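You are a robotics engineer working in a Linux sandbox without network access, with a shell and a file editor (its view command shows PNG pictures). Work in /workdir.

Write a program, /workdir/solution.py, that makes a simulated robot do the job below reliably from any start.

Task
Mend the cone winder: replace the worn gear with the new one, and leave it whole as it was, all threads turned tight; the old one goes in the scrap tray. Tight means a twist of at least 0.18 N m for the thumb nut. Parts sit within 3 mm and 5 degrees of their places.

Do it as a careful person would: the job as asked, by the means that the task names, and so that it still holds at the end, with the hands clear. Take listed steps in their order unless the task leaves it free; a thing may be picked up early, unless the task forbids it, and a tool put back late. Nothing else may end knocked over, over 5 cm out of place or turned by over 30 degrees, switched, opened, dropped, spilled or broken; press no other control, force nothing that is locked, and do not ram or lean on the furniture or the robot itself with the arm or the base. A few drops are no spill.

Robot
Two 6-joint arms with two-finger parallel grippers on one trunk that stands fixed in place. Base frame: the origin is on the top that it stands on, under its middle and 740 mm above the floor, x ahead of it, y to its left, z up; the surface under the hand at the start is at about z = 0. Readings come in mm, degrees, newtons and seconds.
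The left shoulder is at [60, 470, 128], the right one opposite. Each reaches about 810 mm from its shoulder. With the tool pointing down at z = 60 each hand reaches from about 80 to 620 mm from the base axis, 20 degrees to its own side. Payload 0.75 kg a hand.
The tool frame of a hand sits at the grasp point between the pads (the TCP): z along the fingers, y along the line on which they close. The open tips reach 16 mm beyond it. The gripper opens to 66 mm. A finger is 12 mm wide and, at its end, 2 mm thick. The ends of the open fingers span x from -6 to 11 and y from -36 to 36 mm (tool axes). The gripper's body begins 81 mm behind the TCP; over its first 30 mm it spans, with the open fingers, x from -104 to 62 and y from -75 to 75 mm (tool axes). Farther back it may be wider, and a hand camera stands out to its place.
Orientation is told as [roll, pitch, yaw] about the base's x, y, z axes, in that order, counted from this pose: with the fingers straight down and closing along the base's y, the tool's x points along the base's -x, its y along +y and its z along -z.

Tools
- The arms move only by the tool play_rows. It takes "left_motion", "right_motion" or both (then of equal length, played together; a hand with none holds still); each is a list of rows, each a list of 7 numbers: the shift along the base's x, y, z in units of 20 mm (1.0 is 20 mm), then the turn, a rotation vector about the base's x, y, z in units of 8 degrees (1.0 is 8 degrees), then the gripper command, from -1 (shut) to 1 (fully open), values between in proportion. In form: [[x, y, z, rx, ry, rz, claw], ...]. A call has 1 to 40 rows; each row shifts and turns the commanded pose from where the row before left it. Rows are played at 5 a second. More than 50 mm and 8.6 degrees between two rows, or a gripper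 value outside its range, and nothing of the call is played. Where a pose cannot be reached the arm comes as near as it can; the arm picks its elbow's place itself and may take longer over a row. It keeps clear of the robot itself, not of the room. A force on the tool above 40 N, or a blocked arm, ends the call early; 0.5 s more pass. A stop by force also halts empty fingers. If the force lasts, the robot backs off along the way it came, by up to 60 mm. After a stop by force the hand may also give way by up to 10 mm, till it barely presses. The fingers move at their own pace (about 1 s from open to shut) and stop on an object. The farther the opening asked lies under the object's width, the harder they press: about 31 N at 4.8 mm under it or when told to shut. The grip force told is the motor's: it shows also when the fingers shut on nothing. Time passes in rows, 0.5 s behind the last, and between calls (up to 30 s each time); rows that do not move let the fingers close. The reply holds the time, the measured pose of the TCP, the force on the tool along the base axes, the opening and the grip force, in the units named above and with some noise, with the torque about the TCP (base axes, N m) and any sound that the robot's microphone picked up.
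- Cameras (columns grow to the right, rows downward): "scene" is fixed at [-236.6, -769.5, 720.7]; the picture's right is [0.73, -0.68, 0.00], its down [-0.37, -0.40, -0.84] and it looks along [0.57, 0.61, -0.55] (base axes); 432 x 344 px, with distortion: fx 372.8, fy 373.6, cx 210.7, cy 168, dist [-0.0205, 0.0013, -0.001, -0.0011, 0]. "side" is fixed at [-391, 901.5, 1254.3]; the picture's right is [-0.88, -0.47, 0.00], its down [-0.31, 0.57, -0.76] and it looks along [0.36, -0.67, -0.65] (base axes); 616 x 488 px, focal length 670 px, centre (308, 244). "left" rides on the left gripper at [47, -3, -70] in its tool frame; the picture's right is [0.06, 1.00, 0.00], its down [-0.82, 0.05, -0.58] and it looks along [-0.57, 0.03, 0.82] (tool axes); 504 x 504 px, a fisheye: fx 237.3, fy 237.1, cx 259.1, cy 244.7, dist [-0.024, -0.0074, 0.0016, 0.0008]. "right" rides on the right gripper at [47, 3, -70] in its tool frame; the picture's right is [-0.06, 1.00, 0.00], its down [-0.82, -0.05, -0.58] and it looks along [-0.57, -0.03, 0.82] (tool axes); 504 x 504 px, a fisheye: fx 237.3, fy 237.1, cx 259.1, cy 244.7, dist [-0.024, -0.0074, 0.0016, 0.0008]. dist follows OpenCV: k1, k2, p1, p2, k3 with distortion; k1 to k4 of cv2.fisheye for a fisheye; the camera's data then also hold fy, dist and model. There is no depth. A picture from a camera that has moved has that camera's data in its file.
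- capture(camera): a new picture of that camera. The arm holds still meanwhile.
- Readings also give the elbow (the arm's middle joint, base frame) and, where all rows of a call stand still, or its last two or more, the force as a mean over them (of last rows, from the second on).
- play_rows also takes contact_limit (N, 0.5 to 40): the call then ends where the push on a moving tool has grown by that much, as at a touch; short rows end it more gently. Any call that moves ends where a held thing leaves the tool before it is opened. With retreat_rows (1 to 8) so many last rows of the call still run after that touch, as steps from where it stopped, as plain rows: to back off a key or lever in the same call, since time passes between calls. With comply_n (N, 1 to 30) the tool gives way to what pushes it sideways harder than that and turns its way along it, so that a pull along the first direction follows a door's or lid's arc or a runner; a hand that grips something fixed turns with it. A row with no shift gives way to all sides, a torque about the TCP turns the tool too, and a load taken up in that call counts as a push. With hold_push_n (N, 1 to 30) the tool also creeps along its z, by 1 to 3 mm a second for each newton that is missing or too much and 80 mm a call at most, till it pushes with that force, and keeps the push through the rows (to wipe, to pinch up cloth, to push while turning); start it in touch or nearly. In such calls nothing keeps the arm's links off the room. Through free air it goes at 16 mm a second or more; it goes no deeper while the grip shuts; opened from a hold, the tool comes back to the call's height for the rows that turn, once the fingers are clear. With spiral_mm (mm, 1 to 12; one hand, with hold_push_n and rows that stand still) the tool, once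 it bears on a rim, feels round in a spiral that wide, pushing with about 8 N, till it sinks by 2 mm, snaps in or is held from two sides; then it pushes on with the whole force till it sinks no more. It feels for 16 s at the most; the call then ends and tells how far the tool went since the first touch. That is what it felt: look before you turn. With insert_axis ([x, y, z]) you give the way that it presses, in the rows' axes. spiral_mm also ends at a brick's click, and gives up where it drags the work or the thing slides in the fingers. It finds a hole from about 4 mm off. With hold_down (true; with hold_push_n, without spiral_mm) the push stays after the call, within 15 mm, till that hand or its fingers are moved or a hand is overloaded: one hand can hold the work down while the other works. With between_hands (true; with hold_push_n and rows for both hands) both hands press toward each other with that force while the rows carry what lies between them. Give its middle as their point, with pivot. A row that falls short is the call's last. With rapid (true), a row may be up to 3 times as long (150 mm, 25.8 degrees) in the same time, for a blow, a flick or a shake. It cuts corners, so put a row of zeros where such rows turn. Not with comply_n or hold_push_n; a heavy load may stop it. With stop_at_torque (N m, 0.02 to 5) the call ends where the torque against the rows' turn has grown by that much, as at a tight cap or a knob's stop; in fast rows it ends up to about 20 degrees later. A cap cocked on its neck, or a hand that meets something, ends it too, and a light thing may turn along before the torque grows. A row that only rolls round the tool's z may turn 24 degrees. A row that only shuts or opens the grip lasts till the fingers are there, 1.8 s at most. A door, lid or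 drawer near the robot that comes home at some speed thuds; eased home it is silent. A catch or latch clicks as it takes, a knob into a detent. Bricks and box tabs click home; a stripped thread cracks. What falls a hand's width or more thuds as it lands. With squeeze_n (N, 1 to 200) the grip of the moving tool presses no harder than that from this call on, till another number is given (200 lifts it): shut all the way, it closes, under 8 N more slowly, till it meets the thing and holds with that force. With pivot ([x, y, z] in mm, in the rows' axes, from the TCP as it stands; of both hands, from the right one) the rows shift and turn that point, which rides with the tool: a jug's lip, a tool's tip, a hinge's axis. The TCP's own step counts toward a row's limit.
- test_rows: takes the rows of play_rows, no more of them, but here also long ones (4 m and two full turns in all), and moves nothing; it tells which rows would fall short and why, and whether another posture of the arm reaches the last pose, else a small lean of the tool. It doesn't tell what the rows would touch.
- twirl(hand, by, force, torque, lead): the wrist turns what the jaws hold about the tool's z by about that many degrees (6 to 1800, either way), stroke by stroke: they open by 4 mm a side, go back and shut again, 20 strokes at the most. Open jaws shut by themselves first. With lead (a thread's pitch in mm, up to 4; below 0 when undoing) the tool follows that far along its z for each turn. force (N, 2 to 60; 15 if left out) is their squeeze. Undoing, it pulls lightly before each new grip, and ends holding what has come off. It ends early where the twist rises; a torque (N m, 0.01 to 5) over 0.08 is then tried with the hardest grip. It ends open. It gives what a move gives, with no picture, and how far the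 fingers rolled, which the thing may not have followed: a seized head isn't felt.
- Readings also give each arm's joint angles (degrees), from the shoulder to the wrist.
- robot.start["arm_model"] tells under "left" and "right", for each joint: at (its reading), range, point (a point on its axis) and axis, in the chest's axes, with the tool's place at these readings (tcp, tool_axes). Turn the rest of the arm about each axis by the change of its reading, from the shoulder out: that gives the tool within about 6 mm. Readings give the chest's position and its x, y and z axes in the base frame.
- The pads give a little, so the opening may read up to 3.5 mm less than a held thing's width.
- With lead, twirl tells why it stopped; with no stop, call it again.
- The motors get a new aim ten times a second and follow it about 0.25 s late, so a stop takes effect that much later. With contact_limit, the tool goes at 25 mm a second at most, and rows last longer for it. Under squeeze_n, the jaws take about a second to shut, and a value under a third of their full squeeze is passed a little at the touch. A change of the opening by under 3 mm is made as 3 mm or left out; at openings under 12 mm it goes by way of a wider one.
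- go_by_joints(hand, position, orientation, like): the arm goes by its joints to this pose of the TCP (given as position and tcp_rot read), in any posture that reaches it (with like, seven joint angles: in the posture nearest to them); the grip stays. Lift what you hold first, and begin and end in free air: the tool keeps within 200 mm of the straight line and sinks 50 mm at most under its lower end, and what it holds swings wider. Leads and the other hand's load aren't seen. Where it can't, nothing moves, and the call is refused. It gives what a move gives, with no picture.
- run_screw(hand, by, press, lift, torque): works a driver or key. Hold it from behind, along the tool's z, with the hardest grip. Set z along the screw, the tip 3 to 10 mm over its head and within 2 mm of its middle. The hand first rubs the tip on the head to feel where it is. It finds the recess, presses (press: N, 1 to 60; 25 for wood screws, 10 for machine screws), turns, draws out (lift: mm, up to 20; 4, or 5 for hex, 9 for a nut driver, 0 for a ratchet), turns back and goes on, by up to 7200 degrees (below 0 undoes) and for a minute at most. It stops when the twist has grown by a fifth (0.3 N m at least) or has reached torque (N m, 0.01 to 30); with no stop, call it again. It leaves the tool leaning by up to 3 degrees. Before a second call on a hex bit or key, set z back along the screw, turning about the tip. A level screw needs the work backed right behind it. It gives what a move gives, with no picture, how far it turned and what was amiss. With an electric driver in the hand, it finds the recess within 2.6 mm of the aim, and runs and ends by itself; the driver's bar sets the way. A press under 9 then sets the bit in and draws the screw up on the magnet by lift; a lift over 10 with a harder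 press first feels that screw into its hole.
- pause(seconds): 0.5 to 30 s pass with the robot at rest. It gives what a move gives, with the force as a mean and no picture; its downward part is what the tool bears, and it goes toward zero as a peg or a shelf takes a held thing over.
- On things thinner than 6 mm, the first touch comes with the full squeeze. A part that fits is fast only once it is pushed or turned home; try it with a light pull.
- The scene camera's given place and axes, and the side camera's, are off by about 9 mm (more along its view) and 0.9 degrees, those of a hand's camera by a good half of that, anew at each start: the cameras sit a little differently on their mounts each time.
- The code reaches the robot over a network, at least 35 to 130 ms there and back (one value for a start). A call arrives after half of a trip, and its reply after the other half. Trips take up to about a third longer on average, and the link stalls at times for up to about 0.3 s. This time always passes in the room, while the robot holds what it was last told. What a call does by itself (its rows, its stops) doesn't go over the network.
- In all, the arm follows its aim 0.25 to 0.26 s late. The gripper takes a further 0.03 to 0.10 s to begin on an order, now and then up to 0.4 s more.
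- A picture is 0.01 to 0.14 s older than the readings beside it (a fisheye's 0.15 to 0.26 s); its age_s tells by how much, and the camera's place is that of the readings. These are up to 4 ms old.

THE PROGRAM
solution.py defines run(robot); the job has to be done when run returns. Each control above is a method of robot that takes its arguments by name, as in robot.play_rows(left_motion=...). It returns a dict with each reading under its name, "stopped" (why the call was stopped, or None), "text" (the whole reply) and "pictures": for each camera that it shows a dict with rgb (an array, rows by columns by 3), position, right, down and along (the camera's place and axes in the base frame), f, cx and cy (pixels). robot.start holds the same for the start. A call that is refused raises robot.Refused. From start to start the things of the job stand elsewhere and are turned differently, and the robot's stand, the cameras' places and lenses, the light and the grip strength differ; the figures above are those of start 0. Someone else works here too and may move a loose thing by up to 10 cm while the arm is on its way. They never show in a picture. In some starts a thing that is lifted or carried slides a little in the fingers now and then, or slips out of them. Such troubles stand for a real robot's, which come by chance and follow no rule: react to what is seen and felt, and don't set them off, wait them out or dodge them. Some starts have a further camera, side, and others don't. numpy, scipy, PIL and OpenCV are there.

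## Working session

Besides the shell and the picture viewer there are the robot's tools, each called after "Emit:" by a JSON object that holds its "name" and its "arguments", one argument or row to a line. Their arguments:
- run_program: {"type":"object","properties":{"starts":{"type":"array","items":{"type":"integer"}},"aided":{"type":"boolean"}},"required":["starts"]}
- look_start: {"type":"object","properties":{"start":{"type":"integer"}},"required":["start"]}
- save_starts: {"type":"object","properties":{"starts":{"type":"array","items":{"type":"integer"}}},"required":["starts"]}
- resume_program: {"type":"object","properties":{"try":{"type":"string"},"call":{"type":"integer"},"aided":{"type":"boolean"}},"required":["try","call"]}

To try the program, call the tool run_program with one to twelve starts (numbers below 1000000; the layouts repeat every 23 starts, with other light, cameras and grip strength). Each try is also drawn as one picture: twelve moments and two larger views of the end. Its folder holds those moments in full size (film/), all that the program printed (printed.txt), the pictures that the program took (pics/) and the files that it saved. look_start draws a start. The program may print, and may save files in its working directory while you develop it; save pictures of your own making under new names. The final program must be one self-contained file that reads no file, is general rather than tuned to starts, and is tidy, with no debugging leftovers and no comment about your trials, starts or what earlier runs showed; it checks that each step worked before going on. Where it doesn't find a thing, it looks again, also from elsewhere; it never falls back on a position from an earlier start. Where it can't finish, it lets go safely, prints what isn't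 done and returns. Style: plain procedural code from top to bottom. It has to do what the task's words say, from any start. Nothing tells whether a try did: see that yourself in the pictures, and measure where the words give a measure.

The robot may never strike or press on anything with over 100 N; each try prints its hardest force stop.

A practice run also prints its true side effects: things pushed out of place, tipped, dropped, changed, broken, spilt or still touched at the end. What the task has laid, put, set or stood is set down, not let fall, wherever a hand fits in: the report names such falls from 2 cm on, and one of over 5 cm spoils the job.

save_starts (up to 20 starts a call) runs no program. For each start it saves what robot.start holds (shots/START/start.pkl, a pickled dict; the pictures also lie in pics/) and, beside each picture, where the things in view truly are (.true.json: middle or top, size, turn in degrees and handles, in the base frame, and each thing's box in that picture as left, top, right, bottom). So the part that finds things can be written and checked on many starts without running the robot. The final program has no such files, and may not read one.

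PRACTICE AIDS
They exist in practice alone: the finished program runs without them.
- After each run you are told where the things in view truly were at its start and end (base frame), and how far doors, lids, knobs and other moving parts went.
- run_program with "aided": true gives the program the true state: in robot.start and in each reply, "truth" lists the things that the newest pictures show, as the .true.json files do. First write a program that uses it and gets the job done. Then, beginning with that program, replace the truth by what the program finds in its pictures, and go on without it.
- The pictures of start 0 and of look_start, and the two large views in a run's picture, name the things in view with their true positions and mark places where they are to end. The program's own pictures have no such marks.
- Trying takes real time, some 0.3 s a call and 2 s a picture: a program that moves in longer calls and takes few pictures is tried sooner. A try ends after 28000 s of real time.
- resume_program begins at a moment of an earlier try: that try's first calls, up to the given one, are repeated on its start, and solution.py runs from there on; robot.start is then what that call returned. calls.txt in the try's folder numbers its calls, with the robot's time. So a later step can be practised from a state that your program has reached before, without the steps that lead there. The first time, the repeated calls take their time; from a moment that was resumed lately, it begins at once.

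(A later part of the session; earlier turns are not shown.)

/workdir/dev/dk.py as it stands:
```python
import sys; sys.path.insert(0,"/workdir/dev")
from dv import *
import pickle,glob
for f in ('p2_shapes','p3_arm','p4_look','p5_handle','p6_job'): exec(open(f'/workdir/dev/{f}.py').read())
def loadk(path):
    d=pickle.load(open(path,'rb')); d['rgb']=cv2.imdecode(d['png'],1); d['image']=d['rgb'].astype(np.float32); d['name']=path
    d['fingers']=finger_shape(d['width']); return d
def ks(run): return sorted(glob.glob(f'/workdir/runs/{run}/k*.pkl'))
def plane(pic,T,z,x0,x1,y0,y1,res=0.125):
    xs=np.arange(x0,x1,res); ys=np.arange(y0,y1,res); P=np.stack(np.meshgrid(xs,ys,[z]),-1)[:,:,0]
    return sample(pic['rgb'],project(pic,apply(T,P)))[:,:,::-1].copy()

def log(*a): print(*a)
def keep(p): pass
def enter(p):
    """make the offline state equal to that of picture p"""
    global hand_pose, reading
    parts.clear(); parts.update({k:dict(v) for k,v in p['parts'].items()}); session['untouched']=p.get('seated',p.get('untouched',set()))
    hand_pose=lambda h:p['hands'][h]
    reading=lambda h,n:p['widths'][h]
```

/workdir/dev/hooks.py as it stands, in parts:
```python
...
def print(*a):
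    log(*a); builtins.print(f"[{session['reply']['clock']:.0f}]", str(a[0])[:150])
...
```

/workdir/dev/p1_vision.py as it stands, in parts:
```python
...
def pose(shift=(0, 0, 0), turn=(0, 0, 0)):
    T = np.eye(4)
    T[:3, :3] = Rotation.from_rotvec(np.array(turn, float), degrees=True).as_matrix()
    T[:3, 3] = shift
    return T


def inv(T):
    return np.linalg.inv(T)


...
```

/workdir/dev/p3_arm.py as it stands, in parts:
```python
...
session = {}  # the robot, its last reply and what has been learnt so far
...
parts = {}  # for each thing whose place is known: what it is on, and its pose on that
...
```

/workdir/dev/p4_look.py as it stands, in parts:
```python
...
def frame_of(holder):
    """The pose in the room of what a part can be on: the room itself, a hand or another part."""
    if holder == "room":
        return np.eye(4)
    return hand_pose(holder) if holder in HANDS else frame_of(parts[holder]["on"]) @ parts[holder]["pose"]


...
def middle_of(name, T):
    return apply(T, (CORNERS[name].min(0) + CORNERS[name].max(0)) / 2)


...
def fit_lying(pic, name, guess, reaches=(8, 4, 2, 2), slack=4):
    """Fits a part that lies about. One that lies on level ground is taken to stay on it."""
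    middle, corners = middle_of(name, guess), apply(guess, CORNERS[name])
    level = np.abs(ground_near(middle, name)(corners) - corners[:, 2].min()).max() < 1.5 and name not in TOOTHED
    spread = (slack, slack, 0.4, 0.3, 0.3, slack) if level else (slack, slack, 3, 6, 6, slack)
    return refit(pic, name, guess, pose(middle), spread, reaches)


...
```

View /workdir/runs/053_start602/film.png

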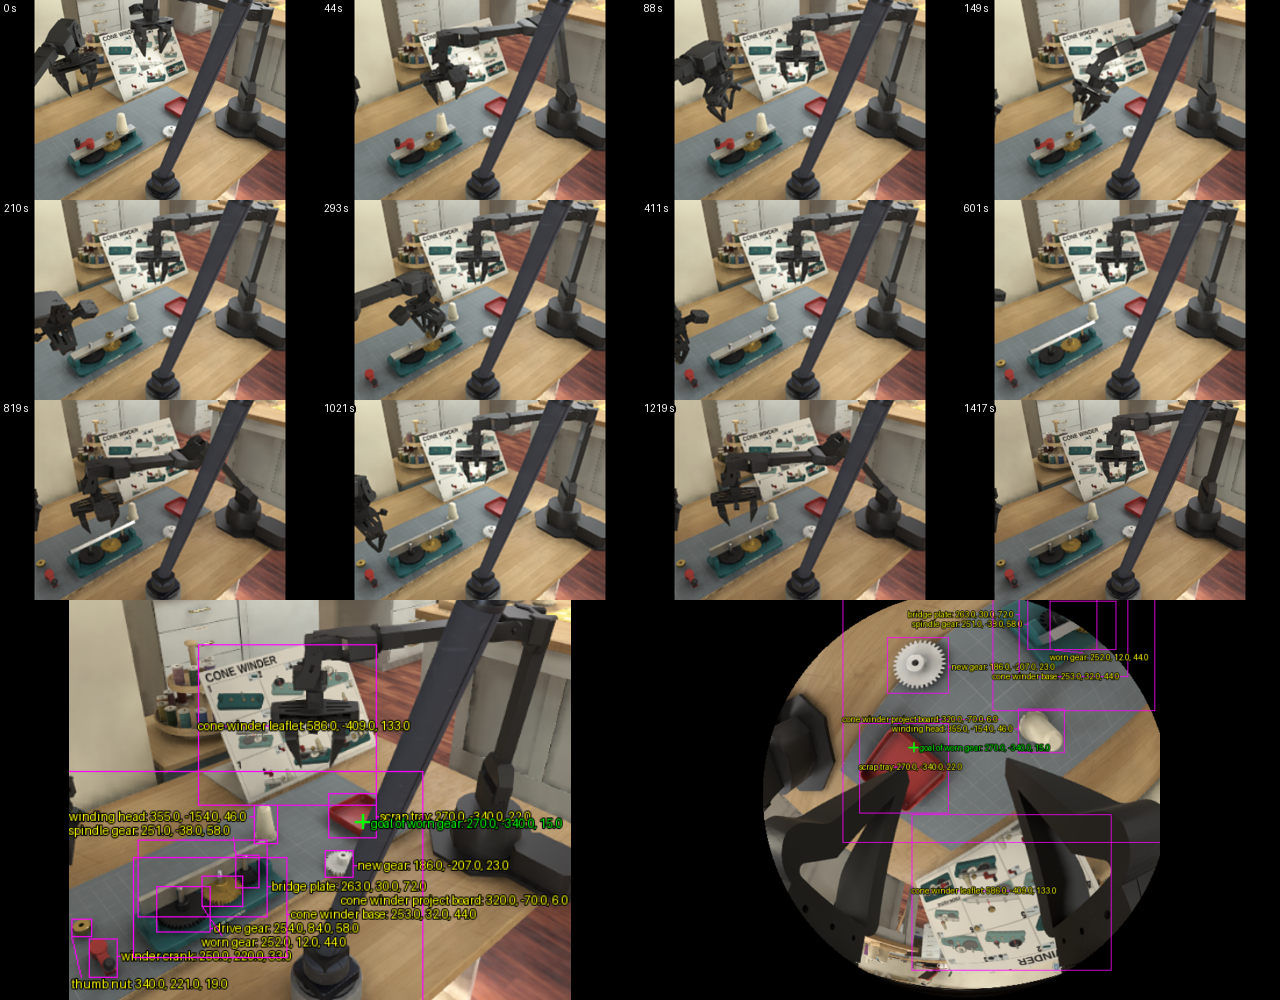

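```bash
cd /workdir && sed -n '/STEP 7/,$p' runs/053_start602/log.txt | grep -v "\] travel\|\] look\|search bridge" | cut -c1-210 | head -120; ls runs/053_start602/k*.pkl | tr '\n' ' ' | sed 's#runs/053_start602/##g'; cat dev/showk.py; cat dev/p2_shapes.py
```

```text
[419] STEP 7 take_bridge_off left
[437] trim 1 [0.93 0.01 0.39] [-0.12  0.24  0.95 -0.02]
[438] shut bridge left [-2.06 27.06 74.57] [ 0.06 -0.29 88.86] F [1.6, -2.0, 1.7] M [0.06, 0.06, 0.02] w 29.4 33.1 None []
[443] grip bridge 249 0.94 [ 0.56  0.25 -0.18 -0.01  0.21 -0.11] 0
[446] Mishap: the left arm was stopped on its way (stopped in row 5 (left hand): the held thing left the tool; the commanded pose is now the measured one)
[463] slid 99 0.6305732484076433
[475] search seat bridge 72 0.46 [-0.34  0.    1.81  0.05 -0.21  0.07]
[475] slid 139 0.634703196347032
[489] search seat bridge 2 0.01 [ 0.08 -0.   -0.17 -0.01  0.05 -0.02]
[489] slid 95 0.46798029556650245
[500] search seat bridge 28 0.18 [ 0.7  -0.02 -1.61 -0.28  0.5  -0.48]
[500] slid 129 0.6262135922330098
[511] slid 97 0.49489795918367346
[525] slid 76 0.33480176211453744
[536] slid 78 0.29770992366412213
[548] slid 65 0.49242424242424243
[559] slid 42 0.5526315789473685
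[572] search seat bridge 6 0.04 [-0.03  0.01  0.19  0.09 -0.    0.01]
[572] slid 88 0.45595854922279794
[585] slid 28 0.10294117647058823
[602] slid 20 0.08888888888888889
[628] search seat bridge 1 0.01 [-0.   -0.   -0.06 -0.02 -0.   -0.01]
[628] slid 113 0.40213523131672596
[640] slid 17 0.07834101382488479
[664] slid 23 0.08712121212121213
[684] slid 0 0.0
[695] slid 81 0.6982758620689655
[707] nudged bridge 19 0.06 33 0.12 [-5.31  1.47  0.58  0.81 -0.2   1.33]
[707] confirm bridge 19 0.06 [ 36.27 162.58  39.56] [23.6   0.3  52.21] [ 0.1   0.84 -0.41 -1.28  0.04 -0.31]
[707] slid 92 0.5227272727272727
[746] slid 138 0.6
[774] search seat bridge 71 0.45 [-0.4  -0.01  3.27  0.02 -0.2   0.07]
[774] slid 152 0.5846153846153846
[786] search seat bridge 75 0.42 [ 1.01 -0.02 -3.11  0.11  0.71  0.1 ]
[786] slid 149 0.5797665369649806
[798] search seat bridge 28 0.14 [ 0.83 -0.04 -1.61 -0.31  0.62 -0.38]
[798] slid 123 0.6119402985074627
[823] slid 142 0.71
[823] Looking from elsewhere, as the right hand has no clear way
[854] nudged bridge 91 0.65 93 0.66 [ 0.02  0.25  0.   -0.05 -0.18  0.02]
[854] confirm bridge 91 0.65 [ 1.13 -0.68 80.57] [ 2.01  0.53 57.26] [ 0.32 -0.56  0.43 -0.06  0.58  0.13]
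[858] nudged bridge 186 0.65 186 0.65 [ 0.11  0.62  0.23 -0.19 -0.48  0.02]
[858] confirm bridge 186 0.65 [ 0.5   1.7  79.28] [ 2.14 -0.3  57.26] [-0.63  2.38 -1.3   0.82  0.12 -0.3 ]
[861] nudged bridge 172 0.62 171 0.62 [-0.01 -0.02 -0.01  0.    0.04 -0.  ]
[861] confirm bridge 172 0.62 [ 0.21  1.34 78.72] [ 2.1   0.02 57.26] [-0.29 -0.36 -0.55 -0.33 -0.04 -0.03]
[871] trim 4 [0.18 0.44 0.35] [0.62 0.19 0.19 0.35]
[872] shut bridge right [ 7.69 17.37 96.  ] [ -1.3    1.17 -91.64] F [3.9, 3.6, 0.1] M [-0.06, -0.1, 0.13] w 9.4 32.6 None []
[873] Mishap: the fingers shut to 9 mm on the bridge
[890] search seat bridge 80 0.43 [ 1.13 -0.    2.42  0.27  0.8  -0.23]
[890] slid 72 0.44171779141104295
[902] search seat bridge 70 0.4 [ 0.37 -0.   -1.11 -0.1   0.04 -0.2 ]
[902] slid 96 0.35294117647058826
[914] search seat bridge 1 0.01 [ 0.01 -0.   -0.11 -0.01  0.01 -0.  ]
[914] slid 66 0.39285714285714285
[928] search seat bridge 68 0.45 [ 0.51 -0.01  0.12  0.02  0.4  -0.14]
[928] slid 68 0.34517766497461927
[942] search seat bridge 70 0.45 [ 0.69 -0.02  0.36  0.04  0.55 -0.18]
[942] slid 68 0.31627906976744186
[953] slid 33 0.11743772241992882
[966] slid 78 0.3786407766990291
[980] search seat bridge 9 0.04 [-0.   -0.    0.22  0.01  0.    0.  ]
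[980] slid 99 0.33221476510067116
[996] search seat bridge 96 0.43 [ 1.38 -0.02  3.13  0.06  0.91 -0.27]
[996] slid 94 0.34057971014492755
[1009] slid 92 0.5609756097560976
[1021] slid 21 0.065625
[1033] slid 28 0.13270142180094788
[1046] slid 8 0.23529411764705882
[1058] slid 65 0.4140127388535032
[1072] slid 16 0.07766990291262135
[1096] slid 22 0.11282051282051282
[1118] slid 0 0.0
[1128] slid 9 0.23684210526315788
[1139] slid 17 0.1559633027522936
[1166] search seat bridge 0 0.0 [-0.01  0.    0.    0.01 -0.    0.  ]
[1166] slid 83 0.3458333333333333
[1177] search seat bridge 57 0.36 [ 0.52 -0.01 -1.52 -0.12  0.05 -0.17]
[1177] slid 94 0.3715415019762846
[1191] search seat bridge 8 0.05 [ 0.06 -0.01  0.14 -0.06  0.04 -0.  ]
[1191] slid 60 0.30456852791878175
[1205] slid 100 0.4132231404958678
[1218] search seat bridge 2 0.01 [ 0.04 -0.   -0.04 -0.02  0.03 -0.  ]
[1218] slid 75 0.2918287937743191
[1234] slid 76 0.4418604651162791
[1248] search seat bridge 61 0.44 [ 0.27 -0.   -1.11 -0.15  0.03 -0.17]
[1248] slid 81 0.3932038834951456
[1261] search seat bridge 2 0.01 [ 0.03 -0.   -0.07 -0.    0.02 -0.  ]
[1261] slid 73 0.2931726907630522
[1275] slid 91 0.6066666666666667
[1287] slid 34 0.12099644128113879
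[1298] slid 27 0.08359133126934984
[1311] slid 0 0.0
[1322] slid 77 0.4782608695652174
[1335] slid 79 0.6991150442477876
[1349] nudged bridge 0 0.0 0 0.0 [ 0.  0.  0. -0.  0. -0.]
[1349] confirm bridge 0 0.0 [19.85 35.57 46.87] [18.47 -0.03 54.24] [ 0. -0.  0.  0.  0.  0.]
[1349] slid 95 0.4298642533936652
[1359] slid 64 0.5333333333333333
[1384] slid 17 0.0794392523364486
[1399] slid 0 0.0
[1417] Stopped, as the bridge was not found. Not done: take the bridge off; put the worn gear in the tray; put the new gear in; put the bridge back; put the nut back and turn it tight; put the head back; put th
k0009.3_0.pkl k0012.4_1.pkl k0015.4_2.pkl k0059.7_3.pkl k0062.9_4.pkl k0066.0_5.pkl k0101.1_6.pkl k0104.7_7.pkl k0107.5_8.pkl k0111.3_9.pkl k0118.3_10.pkl k0128.9_11.pkl k0131.1_12.pkl k0141.3_13.pkl k0154.4_14.pkl k0166.5_15.pkl k0178.3_16.pkl k0180.6_17.pkl k0191.3_18.pkl k0216.3_19.pkl k0232.4_20.pkl k0254.2_21.pkl k0274.5_22.pkl k0296.6_23.pkl k0319.7_24.pkl k0349.6_25.pkl k0379.6_26.pkl k0412.0_27.pkl k0431.4_28.pkl k0433.4_29.pkl k0443.1_30.pkl k0463.1_31.pkl k0475.3_32.pkl k0488.8_33.pkl k0500.4_34.pkl k0510.8_35.pkl k0524.8_36.pkl k0535.5_37.pkl k0547.9_38.pkl k0559.1_39.pkl k0572.0_40.pkl k0585.3_41.pkl k0602.4_42.pkl k0619.3_43.pkl k0627.9_44.pkl k0639.9_45.pkl k0663.6_46.pkl k0684.4_47.pkl k0694.6_48.pkl k0707.4_49.pkl k0722.4_50.pkl k0746.2_51.pkl k0773.7_52.pkl k0786.5_53.pkl k0798.2_54.pkl k0823.2_55.pkl k0854.0_56.pkl k0858.5_57.pkl k0861.4_58.pkl k0890.5_59.pkl k0902.0_60.pkl k0913.6_61.pkl k0928.1_62.pkl k0941.5_63.pkl k0953.2_64.pkl k0965.9_65.pkl k0980.0_66.pkl k0996.2_67.pkl k1009.0_68.pkl k1021.0_69.pkl k1032.8_70.pkl k1046.0_71.pkl k1058.3_72.pkl k1071.8_73.pkl k1096.2_74.pkl k1117.5_75.pkl k1128.2_76.pkl k1138.9_77.pkl k1153.4_78.pkl k1166.5_79.pkl k1177.3_80.pkl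 k1190.6_81.pkl k1205.2_82.pkl k1218.5_83.pkl k1234.4_84.pkl k1248.4_85.pkl k1260.6_86.pkl k1275.2_87.pkl k1286.8_88.pkl k1297.9_89.pkl k1310.7_90.pkl k1322.0_91.pkl k1335.3_92.pkl k1348.9_93.pkl k1358.6_94.pkl k1367.6_95.pkl k1373.2_96.pkl k1383.7_97.pkl k1399.3_98.pkl exec(open('/workdir/dev/dk.py').read())
# usage: run t0 t1 names scale cols
run,t0,t1=sys.argv[1],float(sys.argv[2]),float(sys.argv[3]); names=sys.argv[4].split(',')
ims=[]
for k in [k for k in ks(run) if t0<=float(k.split('/k')[-1][:6])<=t1]:
    p=loadk(k); enter(p); sc=scene_of(p)
    ims.append(draw(p,sc,[n for n in names if n in sc],sc=float(sys.argv[5]),allrim=True))
grid(ims,int(sys.argv[6]),'/workdir/v/a1.png'); print(len(ims))


# ---------------------------------------------------------------- the winder, its parts and the fingers
# The room's frame has its origin on the table under the winder's middle pin as it stands at first; y runs along the
# row of gears towards the crank, z is up. A part's own frame has its origin on its axis, in its underside.

MAT_Z = 11.0
DRIVE_Y, SPINDLE_Y = 72.0, -50.0


def shaft_shape(y, gear_radius):
    return [turned("black", [(gear_radius, 32), (gear_radius, 40)], y, trust=0),
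            turned("black", [(11, 40), (11, 56)], y),
            turned("black", [(5, 56), (5, 82.5)], y, trust=0),
            turned("steel", [(5.1, 82.5), (3.5, 84)], y, step=1)]


def gear_shape(paint, teeth=0):
    solids = [turned(paint, [(11, 8), (11, 24)])]
    solids += [turned("hole", [(4.2, z), (4.2, z + 0.05)], step=1) for z in (-0.05, 24)]
    if not teeth:
        return solids + [turned(paint, [(32.5, 0), (32.5, 8)], sides=64, trust=0.3)]
    tooth = np.array([(29, -2.2, 0), (34, -0.85, 0), (34, 0.85, 0), (29, 2.2, 0)])
    rings = [apply(pose(turn=(0, 0, angle)), tooth) for angle in np.arange(teeth) * 360 / teeth]
    solids += [solid(paint, [ring, ring + 8 * Z], step=2) for ring in rings]
    return solids + [turned(paint, [(29.5, 0), (29.5, 8)], sides=64, trust=0)]


def tray_shape(half, corner):
    floor = slab("red", (0, 0), (half, half), corner, [(1.5, 0), (0, 4)])
    outer = floor["corners"][24:][[0, 2, 3, 5] + 6 * np.arange(4)[:, None]].reshape(-1, 3)
    inner = outer * (1 - 4 / half, 1 - 4 / half, 1)
    rings = np.stack([outer, np.roll(outer, -1, 0), np.roll(inner, -1, 0), inner], 1)
    return [floor] + [solid("red", [ring, ring + 18 * Z]) for ring in rings]


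SHAPES = {
    "board": [slab("mat", (64.9, -80.0), (139.0, 359.2), 0.1, [(0, 10.6), (0, 10.9)], step=5)],
    "base": [slab("teal", (0, 20), (52, 121.4), 15, [(0, 16.4), (0.7, 27.9), (1.2, 29), (2.3, 29.5)]),
             slab("shade", (0, 20), (51.7, 121.1), 15, [(0, 12), (0, 16.4)], trust=0),
             slab("teal", (0, 127.5), (15.6, 6.6), 2, [(0, 30), (0, 56), (1, 57)]),
             slab("teal", (0, -87.5), (15.6, 6.6), 2, [(0, 30), (0, 56), (1, 57)]),
             turned("steel", [(3.9, 30), (3.9, 77), (3, 78)], trust=0),
             *shaft_shape(DRIVE_Y, 42), *shaft_shape(SPINDLE_Y, 20)],
    "worn gear": gear_shape("yellow"),
    "new gear": gear_shape("white"),
    "bridge": [slab("steel", (0, 20), (15, 116), 0.1, [(0, -0.2), (0, 10)]),
               *[turned("hole", [(r, 10), (r, 10.05)], y, step=1)
                 for r, y in ((5.55, SPINDLE_Y), (4.7, 0), (5.55, DRIVE_Y))]],
    "nut": [turned("brass", [(8.4, 0), (8.4, 5.2)]),
            turned("brass", [(12.9, 5.2), (13.4, 5.7), (13.4, 15.3), (12.4, 16.3)], sides=64),
            *[turned("hole", [(4, z), (4, z + 0.05)], step=1, trust=0.3) for z in (-0.05, 16.3)]],
    "head": [turned("cream", [(22.5, 0), (23.2, 0.7), (23.2, 3), (22.5, 3.7)]),
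             turned("cream", [(18.2, 3.7), (18.19, 15), (12.65, 65.3), (8.4, 70)])],
    "crank": [turned("red", [(12.3, 0), (13, 0.7), (13, 24.7), (12.3, 25.4)]),
              slab("red", (0, 23.3), (7.6, 23.3), 2, [(0, 18.1), (0, 23.7)]),
              turned("black", [(4.3, 24), (7.9, 32), (8.45, 49.7), (4.65, 54)], 38.1)],
    "tray": tray_shape(51.8, 11.5),
}
ROUND = ("worn gear", "new gear", "nut", "head")
TOOTHED = {"worn gear": gear_shape("yellow", 32), "new gear": gear_shape("white", 32)}
SEATS = {
    "worn gear": pose((0, 0, 32)), "new gear": pose((0, 0, 32)), "bridge": pose((0, 0, 57)), "nut": pose((0, 0, 67)),
    "head": pose((0, SPINDLE_Y, 69)), "crank": pose((0, DRIVE_Y, 69)),
}
CORNERS = {name: np.concatenate([s["corners"] for s in solids]) for name, solids in SHAPES.items()}
FILLINGS = {name: filling(SHAPES[name]) for name in [*SEATS, "tray"]}
ENTRIES = {"worn gear": 46, "new gear": 46, "bridge": 21, "nut": 11, "head": 15, "crank": 15}  # the pin's end over each seat
LOOSE = {"nut": 7.0, "head": 5.0, "crank": 3.0}  # how high over its seat a part rests when it is not made fast
ALL_ROUND = range(0, 360, 20)
GEAR_RESTS = [((0, 0, 0), [0]), ((180, 0, 0), [0]), ((144, 0, 0), range(0, 360, 30))]
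RESTS = {  # the tilts at which a part can lie, the upright one first, each with the turns that look different
    "worn gear": GEAR_RESTS, "new gear": GEAR_RESTS, "tray": [((0, 0, 0), range(0, 90, 10))],
    "bridge": [((0, 0, 0), range(0, 360, 6))],
    "nut": [((0, 0, 0), [0]), ((180, 0, 0), [0]), ((90, 0, 0), range(0, 360, 30)), ((48, 0, 0), range(0, 360, 30))],
    "head": [((0, 0, 0), [0]), ((99.7, 0, 0), ALL_ROUND)],
    "crank": [((-29, 0, 0), ALL_ROUND), ((-10.7, 89.4, 0), ALL_ROUND), ((-10.7, -89.4, 0), ALL_ROUND)],
}
SURROUNDINGS = [  # the table, and the room to be left for the leaflet and the other things beyond the board
    slab("wood", (0, 0), (900, 900), 0.1, [(0, -50), (0, 0)], step=1e4),
    solid("white", [[(x, -650, z), (430, -650, z), (430, -195, z), (x, -195, z)]
                    for x, z in ((222, 0), (390, 275))], step=1e4),
    slab("white", (250, 450), (200, 148), 0.1, [(0, 0), (0, 122)], step=1e4),
]
TRUNK = [  # the robot's own foot and its pole, which leans back, in the base frame
    turned("black", [(48, 0), (48, 85)], sides=12, step=1e4),
    solid("black", [[(x + 25 * a, 25 * b, z) for a, b in ((1, 1), (-1, 1), (-1, -1), (1, -1))]
                    for x, z in ((0, 85), (-130, 480))], step=1e4),
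]


def finger_shape(width):
    """Both fingers and the gripper's body in the tool's frame. Only the tapered ends are exact."""
    solids = []
    for side in (1, -1):
        def ring(z, back, front, inner, outer):
            low, high = sorted([side * (width / 2 + inner), side * (width / 2 + outer)])
            return [[back, low, z], [front, low, z], [front, high, z], [back, high, z]]

        solids += [
            solid("finger", [ring(-24, -15.4, 16.5, 3.8, 19.2), ring(16, -1.35, 8.55, 0, 1.6)], step=1),
            solid("finger", [ring(-85, -38, 30, 6, 36), ring(-24, -15.4, 16.5, 3.8, 19.2)], step=10, trust=0),
            solid("finger", [ring(-55, 0, 31, 6, 32), ring(-42, 0, 33, 5, 30), ring(-33, 0, 26, 4.5, 26)], step=10, trust=0),
        ]
    body = slab("finger", (-32, 0), (72, 75), 0.1, [(0, -260), (0, -78)], step=1e3, trust=0)
    camera = slab("finger", (50, 0), (20, 25), 0.1, [(0, -95), (0, -55)], step=1e3, trust=0)
    return solids + [body, camera]
```

```bash
cd /workdir && cat > dev/e21.py <<'E'
from dk import *
run=sys.argv[1]; sel=[int(a) for a in sys.argv[2].split(',')]
K=ks(run); K={int(k.split('_')[-1][:-4]):k for k in K}
ims=[loadk(K[i])['rgb'][:,:,::-1] for i in sel]
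cols=int(sys.argv[3])
while len(ims)%cols: ims.append(ims[0]*0)
cv2.imwrite('/workdir/v/a1.png',np.vstack([np.hstack(ims[i:i+cols]) for i in range(0,len(ims),cols)]))
E
cd dev && python3 e21.py 053_start602 31,32,33,58,59,61 3; sed -n 1,400p p1_vision.py
```

```text
"""Mends the cone winder: takes off its head, crank, thumb nut and bridge, puts the worn gear in the scrap tray, fits
the new gear and builds the winder up again.

The arms' readings are off, so outlines of the known shapes are fitted to the hand cameras' pictures. That tells where
the hands truly are, where the parts lie and how they sit in the fingers. The steps are listed at the end of the file.
"""
import time
from collections import namedtuple

import cv2
import numpy as np
from scipy.spatial.transform import Rotation

# ---------------------------------------------------------------- poses (4 x 4, mm and degrees)

Y, Z = np.eye(3)[1:]


def pose(shift=(0, 0, 0), turn=(0, 0, 0)):
    T = np.eye(4)
    T[:3, :3] = Rotation.from_rotvec(np.array(turn, float), degrees=True).as_matrix()
    T[:3, 3] = shift
    return T


def inv(T):
    return np.linalg.inv(T)


def apply(T, points):
    return np.asarray(points, float) @ T[:3, :3].T + T[:3, 3]


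def turn_of(T):
    return Rotation.from_matrix(T[:3, :3]).as_rotvec(degrees=True)


def gap(A, B):
    """The shift and the turn, in the common frame's axes, that take pose A to pose B."""
    return np.r_[B[:3, 3] - A[:3, 3], turn_of(B @ inv(A))]


def moved(T, step):
    """Pose T shifted by step[:3] and turned about its own origin by step[3:], in the outer frame's axes."""
    out = pose(turn=step[3:]) @ T if len(step) > 3 else T.copy()
    out[:3, 3] = T[:3, 3] + step[:3]
    return out


def lowest(T, points):
    return apply(T, points)[:, 2].min()


def raised(T, height):
    return moved(T, height * Z)


def angle_between(a, b):
    return float(np.degrees(np.arctan2(size(np.cross(a, b)), a @ b)))


def wrapped(angle):
    return (angle + 180) % 360 - 180


def size(v):
    return float(np.linalg.norm(v))


def unit(v):
    return v / (np.linalg.norm(v, axis=-1, keepdims=True) + 1e-12)


# ---------------------------------------------------------------- the fisheye cameras


def camera_pose(pic):
    T = np.eye(4)
    u, _, v = np.linalg.svd(np.stack([pic["right"], pic["down"], pic["along"]], 1))
    T[:3, :3], T[:3, 3] = u @ v, pic["position"]
    return T


def lens(pic, angle):
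    k, a = pic["dist"], angle * angle
    return 1 + a * (k[0] + a * (k[1] + a * (k[2] + a * k[3])))


def project(pic, points):
    off = np.hypot(points[..., 0], points[..., 1]) + 1e-9
    angle = np.arctan2(off, points[..., 2])
    scale = angle * lens(pic, angle) / off
    return points[..., :2] * scale[..., None] * [pic["f"], pic["fy"]] + [pic["cx"], pic["cy"]]


def rays(pic, pixels):
    flat = (np.asarray(pixels, float) - [pic["cx"], pic["cy"]]) / [pic["f"], pic["fy"]]
    off = np.linalg.norm(flat, axis=-1) + 1e-9
    angle = off
    for _ in range(5):
        angle = off / lens(pic, angle)
    return np.concatenate([flat * (np.sin(angle) / off)[..., None], np.cos(angle)[..., None]], -1)


def in_view(pic, pixels, margin=8):
    rows, cols = pic["rgb"].shape[:2]
    u, v = pixels[..., 0], pixels[..., 1]
    inside = (u > margin) & (v > margin) & (u < cols - margin) & (v < rows - margin)
    return inside & (np.hypot(u - pic["cx"], v - pic["cy"]) < 252 - margin)


def sample(image, pixels):
    pixels = np.ascontiguousarray(pixels, np.float32)
    return cv2.remap(image, pixels[..., 0], pixels[..., 1], cv2.INTER_CUBIC, borderMode=cv2.BORDER_REPLICATE)


# ---------------------------------------------------------------- shapes: every thing is a list of convex solids

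PAINTS = {
    "wood": (205, 170, 115), "mat": (135, 146, 150), "teal": (45, 110, 112), "black": (52, 51, 54),
    "yellow": (180, 145, 60), "steel": (185, 182, 178), "brass": (185, 155, 70), "cream": (228, 218, 190),
    "shade": (85, 90, 90), "red": (190, 58, 55), "white": (240, 240, 236), "finger": (55, 55, 56), "hole": (40, 38, 36),
}
PAINT_NUMBER = {name: number for number, name in enumerate(PAINTS)}


def solid(paint, rings, step=2.5, trust=1.0):
    """A convex solid through rings of corners (bottom to top, anticlockwise), with points along its edges."""
    V = np.array(rings, float)
    N = np.roll(V, -1, 1)
    side = unit(np.cross(N[1:] - V[:-1], V[1:] - N[:-1]))
    cap = unit(np.cross(V, N).sum(1))
    faces = np.concatenate([np.broadcast_to(-cap[0], V[:1].shape), side, np.broadcast_to(cap[-1], V[:1].shape)])
    start = np.r_[V.reshape(-1, 3), V[:-1].reshape(-1, 3)]
    span = np.r_[(N - V).reshape(-1, 3), (V[1:] - V[:-1]).reshape(-1, 3)]
    one = np.r_[faces[:-1].reshape(-1, 3), side.reshape(-1, 3)]
    two = np.r_[faces[1:].reshape(-1, 3), np.roll(side, 1, 1).reshape(-1, 3)]
    counts = np.maximum(1, np.round(np.linalg.norm(span, axis=1) / step)).astype(int)
    edge = np.repeat(np.arange(len(span)), counts)
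    share = (np.arange(len(edge)) - np.repeat(np.cumsum(counts) - counts, counts) + 0.5) / counts[edge]
    corners = V.reshape(-1, 3)
    normals = np.r_[side.reshape(-1, 3), -cap[:1], cap[-1:]]
    middle = (corners.min(0) + corners.max(0)) / 2
    return {
        "paint": PAINT_NUMBER[paint], "trust": trust, "corners": corners, "normals": normals,
        "offsets": (corners @ normals.T).max(0), "middle": middle,
        "radius": np.linalg.norm(corners - middle, axis=1).max(), "edge": edge, "share": share,
        "points": start[edge] + span[edge] * share[:, None], "along": unit(span)[edge],
        "one": one[edge], "two": two[edge],
    }


def turned(paint, profile, y=0.0, sides=32, **more):
    """A solid of revolution from (radius, height) pairs."""
    a = np.arange(sides) * 2 * np.pi / sides
    return solid(paint, [np.c_[r * np.cos(a), y + r * np.sin(a), np.full(sides, z)] for r, z in profile], **more)


def slab(paint, middle, half, corner, levels, **more):
    """A block with rounded upright edges; levels are (inset, height) pairs."""
    rings = []
    for inset, z in levels:
        ring = []
        for quarter, signs in enumerate([(1, 1), (-1, 1), (-1, -1), (1, -1)]):
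            for a in np.linspace(0, np.pi / 2, 6 if corner > 3 else 2) + quarter * np.pi / 2:
                bend = max(corner - inset, 0.05)
                xy = np.array(signs) * (np.array(half) - inset - bend) + bend * np.array([np.cos(a), np.sin(a)])
                ring.append([*(xy + middle), z])
        rings.append(ring)
    return solid(paint, rings, **more)


def filling(solids, step=4.0):
    """Points along the edges of these solids and all through them."""
    points = []
    for s in solids:
        ends = zip(s["corners"].min(0), s["corners"].max(0))
        axes = [np.linspace(low, high, int((high - low) / step) + 2) for low, high in ends]
        grid = np.stack(np.meshgrid(*axes), -1).reshape(-1, 3)
        points += [s["points"][::3], grid[(grid @ s["normals"].T < s["offsets"] + 0.1).all(1)]]
    return np.concatenate(points)


def cast(scene, directions):
    """For rays from the camera: the distance to the first solid that each meets, its paint and its thing's name.

    A scene holds, under each thing's name, its solids and its pose in the camera's frame.
    """
    depth = np.full(len(directions), 1e6)
    paint = np.full(len(directions), PAINT_NUMBER["wood"])
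    thing = np.full(len(directions), "table", object)
    for name, (solids, T) in scene.items():
        eye, local = inv(T)[:3, 3], directions @ T[:3, :3]
        for s in solids:
            to = s["middle"] - eye
            near = np.flatnonzero((local @ to) ** 2 >= to @ to - s["radius"] ** 2)
            if not len(near):
                continue
            slope = local[near] @ s["normals"].T
            reach = (s["offsets"] - s["normals"] @ eye) / np.where(np.abs(slope) < 1e-9, 1e-9, slope)
            enter = np.where(slope < 0, reach, 0).max(1)
            leave = np.where(slope >= 0, reach, 1e6).min(1)
            hit = (enter < leave) & (enter > 0) & (enter < depth[near])
            depth[near[hit]], paint[near[hit]], thing[near[hit]] = enter[hit], s["paint"], name
    return depth, paint, thing


# ---------------------------------------------------------------- fitting shapes to the edges in a picture


def tones(rgb):
    """Colours as brightness and two hue contrasts, on a scale where shading counts little."""
    c = np.log(np.maximum(np.asarray(rgb, np.float32), 0) + 12)
    r, g, b = c[..., 0], c[..., 1], c[..., 2]
    return np.stack([0.45 * (r + g + b) / 3, r - g, 0.8 * (g - b)], -1)


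PAINT_TONES = tones(list(PAINTS.values()))


def outline(pic, scene, names, clear=2.5):
    """Points on the visible outline of these things, with the change of colour expected across it."""
    rows = [np.zeros((0, 15))]
    for number, name in enumerate(names):
        solids, T = scene[name]
        eye = inv(T)[:3, 3]
        for s in solids:
            to_eye = eye - s["points"]
            rim = (((to_eye * s["one"]).sum(1) > 0) != ((to_eye * s["two"]).sum(1) > 0)) & (s["trust"] > 0)
            rows.append(np.c_[s["points"][rim], apply(T, s["points"][rim]), s["along"][rim] @ T[:3, :3].T,
                              (s["one"] + s["two"])[rim] @ T[:3, :3].T,
                              np.tile([s["paint"], s["trust"], number], (rim.sum(), 1))])
    table = np.concatenate(rows)
    table = table[in_view(pic, project(pic, table[:, 3:6]))]
    seen, owner = table[:, 3:6], table[:, 14].astype(int)
    pixels = project(pic, seen)
    way = unit(project(pic, seen + 0.1 * table[:, 6:9]) - pixels)
    normal = np.c_[way[:, 1], -way[:, 0]]
    normal *= np.sign(((project(pic, seen + 0.1 * table[:, 9:12]) - pixels) * normal).sum(1))[:, None]
    probes = pixels + np.array([-clear, -0.5, 0.5, clear])[:, None, None] * normal
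    depth, paint, thing = [a.reshape(4, -1) for a in cast(scene, rays(pic, probes).reshape(-1, 3))]
    change = PAINT_TONES[paint[2]] - PAINT_TONES[paint[1]]
    good = (thing[1] == np.array(names, object)[owner]) & (paint[1] == table[:, 12])
    good &= (paint[0] == paint[1]) & (paint[2] == paint[3])
    good &= (depth[2] > np.linalg.norm(seen, axis=1) - 3) & (np.linalg.norm(change, axis=1) > 0.07)
    return {"points": table[good, :3], "pixels": pixels[good], "normal": normal[good], "change": change[good],
            "trust": table[good, 13], "owner": owner[good], "scale": pic["f"] / np.linalg.norm(seen[good], axis=1),
            "shiny": (paint[1:3, good] == PAINT_NUMBER["brass"]).any(0)}


def find_edges(pic, edge, reach):
    """How far along its normal each outline point finds the expected edge, and how clear that edge is (0 to 1)."""
    steps = np.arange(-reach - 3, reach + 3.01, 0.5)
    profile = sample(pic["image"], edge["pixels"][:, None] + steps[None, :, None] * edge["normal"][:, None])
    strength = np.linalg.norm(edge["change"], axis=1)
    tone = tones(profile)
    jump = (tone[:, 7:-3] + tone[:, 8:-2] - tone[:, 3:-7] - tone[:, 2:-8])[:, 1:-1] / 2
    along = (jump * unit(edge["change"])[:, None]).sum(2)
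    score = (along - 0.4 * np.sqrt(np.maximum((jump ** 2).sum(2) - along ** 2, 0))) / strength[:, None]
    if reach <= 3:  # brass mirrors what is around it, so any edge that is this near will do
        score = np.maximum(score, 1.25 * edge["shiny"][:, None] * np.linalg.norm(jump, axis=2))
    best = (score * np.exp(-0.3 * (steps[6:-6] / reach) ** 2)).argmax(1)
    row = np.arange(len(best))
    clarity = np.clip(score[row, best] / 0.45, 0, 1) * (best > 0) * (best < score.shape[1] - 1)
    window = profile[row[:, None], best[:, None] + np.arange(13)]
    across = window[:, 9:11].mean(1) - window[:, 2:4].mean(1)
    grey = across.mean(1, keepdims=True)
    level = (window * (across - 0.6 * grey)[:, None]).sum(2)
    slope = np.maximum(level[:, 2:] - level[:, :-2], 0)[:, 1:-1]
    weight = np.maximum(slope - 0.5 * slope.max(1, keepdims=True), 0) + 1e-9
    offset = steps[best + 6] + (weight * np.linspace(-2, 2, 9)).sum(1) / weight.sum(1)
    return offset, np.where(clarity > 0.25, clarity, 0)


def fit(pic, scene, names, movers, reaches, vague=()):
    """Moves things of the scene till the outlines of those named lie on the picture's edges. Vague things count little.

    Each mover is (the things that move as one, the frame that they move in, how far they may be off in its axes).
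    Returns the new scene, for each name how many points of its outline fit and how many it has, and the covariance
    of the movers' free steps.
    """
    spread = np.concatenate([mover[2] for mover in movers]).astype(float)
    free, steps = np.flatnonzero(spread), np.zeros(len(spread))

    def scene_at(steps):
        out = dict(scene)
        for (things, frame, _), step in zip(movers, steps.reshape(-1, 6)):
            move = frame @ pose(step[:3], step[3:]) @ inv(frame)
            out.update({name: (out[name][0], move @ out[name][1]) for name in things})
        return out

    def misses(steps):
        now = scene_at(steps)
        T = np.array([now[name][1] for name in names])[edge["owner"]]
        seen = np.einsum("nij,nj->ni", T[:, :3, :3], edge["points"]) + T[:, :3, 3]
        return ((project(pic, seen) - goal) * edge["normal"]).sum(1)

    for reach in reaches:
        edge = outline(pic, scene_at(steps), names)
        if len(edge["points"]) < 8:
            return scene, {name: (0, 0) for name in names}, np.diag(spread[free] ** 2)
        edge["trust"] *= np.where([name in vague for name in names], 1.0 if reach > 4 else 0.03, 1.0)[edge["owner"]]
        offset, clarity = find_edges(pic, edge, reach)
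        goal = edge["pixels"] + offset[:, None] * edge["normal"]
        miss = misses(steps)
        J = np.transpose([misses(steps + 0.01 * e) - miss for e in np.eye(len(steps))[free]]) / 0.01
        for tolerance in np.maximum(reach * np.array([0.6, 0.4, 0.25, 0.15, 0.15]), 0.5):
            weight = edge["trust"] * clarity / (1 + (miss / tolerance) ** 2) ** 1.5 / (4 * tolerance) ** 2
            stiff = 1 / spread[free] ** 2
            doubt = inv(J.T @ (J * weight[:, None]) + np.diag(stiff))
            steps[free] -= doubt @ (J.T @ (weight * miss) + stiff * steps[free])
            miss = misses(steps)
    fitting = (np.abs(miss) < np.maximum(1.0, 0.55 * edge["scale"])) & (clarity > 0)
    quality = {name: (fitting[edge["owner"] == n].sum(), (edge["owner"] == n).sum()) for n, name in enumerate(names)}
    return scene_at(steps), quality, doubt


def tally(quality, *names):
    """How many points on the outlines of these things fit, and their share of all."""
    count, total = np.sum([quality[name] for name in names], axis=0)
    return int(count), float(count / max(total, 1))
```

View /workdir/v/a1.png

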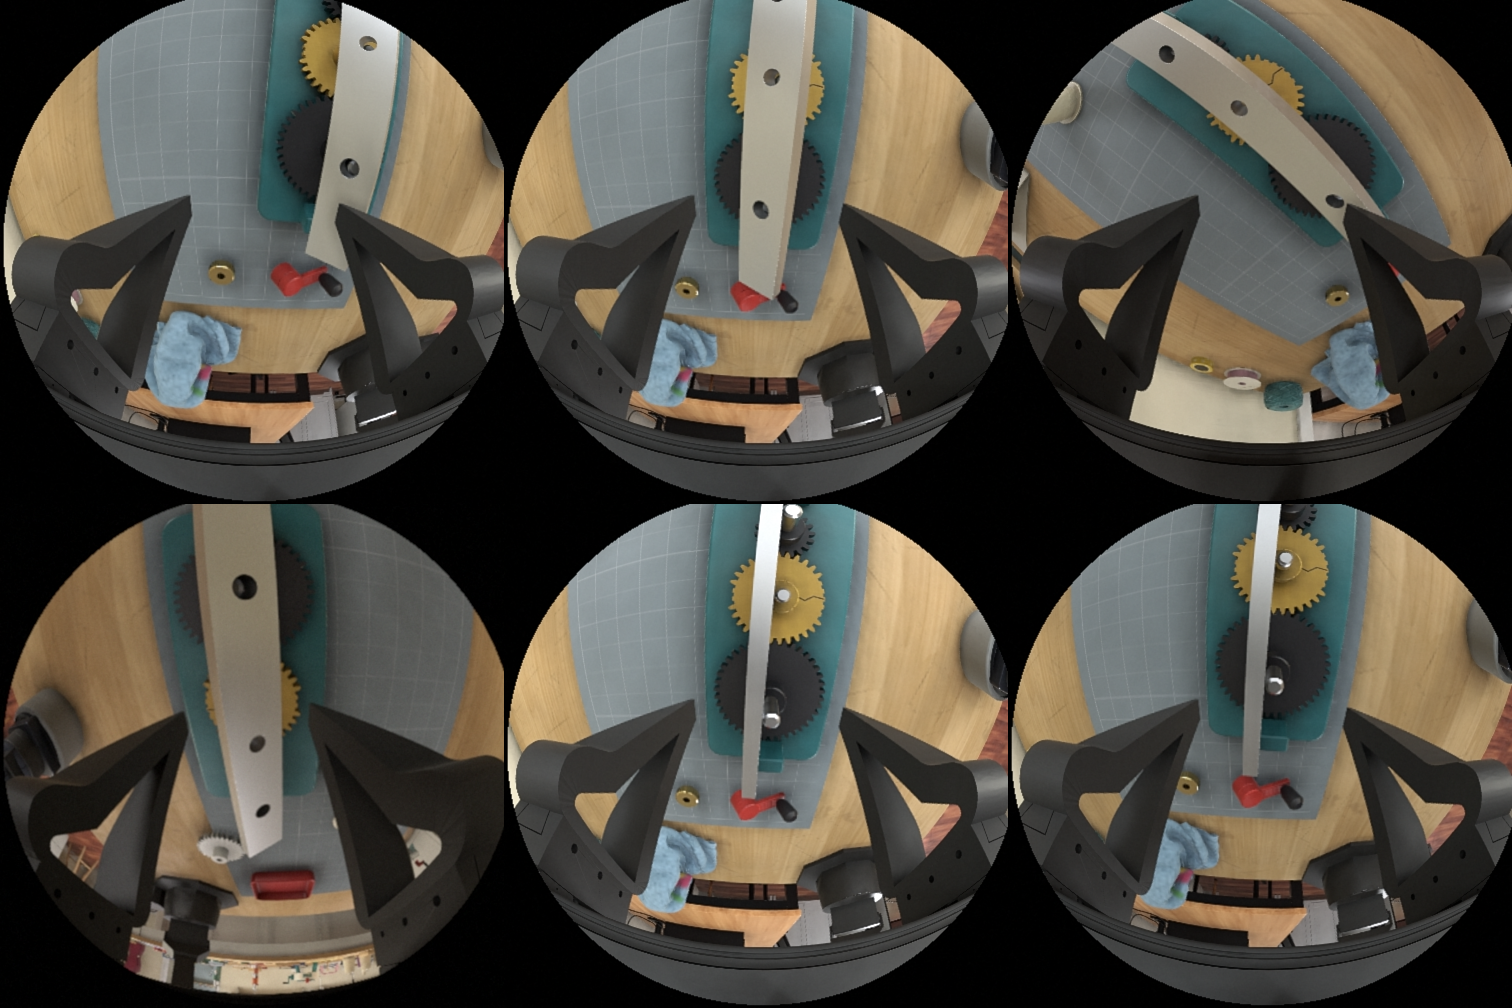

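```bash
cd /workdir/dev && python3 e21.py 053_start602 64,65,66,68,72,84 3; cat > e22.py <<'E'
from dk import *
import time
np.set_printoptions(precision=1, suppress=True, linewidth=200)
K={int(k.split('_')[-1][:-4]):k for k in ks('053_start602')}
MID=pose((0,20,5))
for i in (31,32,33,34,58,59,61,65):
    p=loadk(K[i]); enter(p); parts.pop('bridge',None); session['last seen']={}
    out=[]; t=time.time()
    for roll in range(-75,91,15):
        G=frame_of('base')@pose((0,20,85) if i<59 else (10,20,72))@pose(turn=roll*Y)@inv(MID)
        c,s,T=fit_lying(p,'bridge',G)
        out.append(f"{roll}:{c}/{s:.2f}/{np.degrees(np.arctan2(T[0,2],T[2,2])):.0f}/z{middle_of('bridge',T)[2]:.0f}")
    print(i,round((time.time()-t)/12,3),' '.join(out))
E
python3 e22.py
```

```text
31 0.115 -75:35/0.36/-77/z86 -60:6/0.06/-61/z85 -45:45/0.26/-44/z86 -30:44/0.24/-30/z85 -15:108/0.60/-9/z87 0:114/0.63/1/z84 15:121/0.66/14/z85 30:179/0.99/35/z84 45:181/1.00/37/z84 60:63/0.37/59/z84 75:69/0.39/74/z85 90:67/0.38/89/z87
32 0.116 -75:10/0.06/-74/z85 -60:75/0.33/-59/z85 -45:131/0.59/-35/z88 -30:145/0.64/-30/z85 -15:143/0.64/-14/z81 0:140/0.63/-0/z83 15:150/0.67/12/z83 30:222/0.98/35/z84 45:222/0.98/36/z85 60:102/0.47/59/z86 75:90/0.40/73/z85 90:8/0.05/90/z85
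33 0.123 -75:68/0.30/-73/z85 -60:70/0.30/-60/z85 -45:137/0.60/-44/z85 -30:116/0.52/-37/z82 -15:103/0.43/-12/z83 0:99/0.43/2/z83 15:82/0.36/15/z84 30:227/0.98/35/z84 45:226/0.98/36/z84 60:112/0.51/58/z86 75:73/0.36/72/z86 90:2/0.02/89/z85
34 0.114 -75:66/0.34/-73/z85 -60:69/0.35/-60/z85 -45:130/0.64/-44/z85 -30:106/0.54/-35/z83 -15:112/0.54/-11/z83 0:98/0.50/2/z83 15:92/0.46/15/z84 30:195/0.97/35/z84 45:193/0.97/36/z84 60:98/0.52/58/z85 75:67/0.34/73/z86 90:2/0.02/89/z85
58 0.112 -75:1/0.01/-75/z85 -60:84/0.32/-59/z86 -45:86/0.32/-44/z85 -30:159/0.57/-26/z86 -15:167/0.60/-16/z83 0:173/0.63/0/z84 15:180/0.64/16/z84 30:272/0.97/34/z84 45:270/0.97/36/z84 60:123/0.45/57/z85 75:98/0.35/74/z85 90:77/0.41/89/z86
59 0.107 -75:151/0.97/-88/z71 -60:21/0.12/-60/z72 -45:10/0.05/-46/z72 -30:24/0.11/-30/z72 -15:17/0.07/-15/z72 0:17/0.07/0/z72 15:16/0.07/15/z72 30:21/0.09/30/z72 45:12/0.05/46/z72 60:34/0.13/62/z72 75:154/0.96/87/z71 90:140/0.99/90/z72
61 0.102 -75:145/0.97/-89/z71 -60:27/0.16/-62/z72 -45:22/0.11/-45/z72 -30:14/0.07/-30/z72 -15:15/0.07/-15/z72 0:20/0.10/0/z72 15:14/0.07/15/z72 30:21/0.10/30/z72 45:8/0.04/45/z72 60:74/0.34/64/z72 75:72/0.42/77/z72 90:128/0.99/91/z72
65 0.088 -75:64/0.50/-77/z72 -60:27/0.17/-62/z72 -45:14/0.08/-45/z72 -30:14/0.07/-30/z72 -15:24/0.12/-15/z72 0:15/0.08/-0/z72 15:18/0.09/15/z72 30:11/0.06/30/z72 45:7/0.03/46/z72 60:66/0.32/62/z72 75:66/0.40/75/z72 90:133/0.99/90/z72
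```

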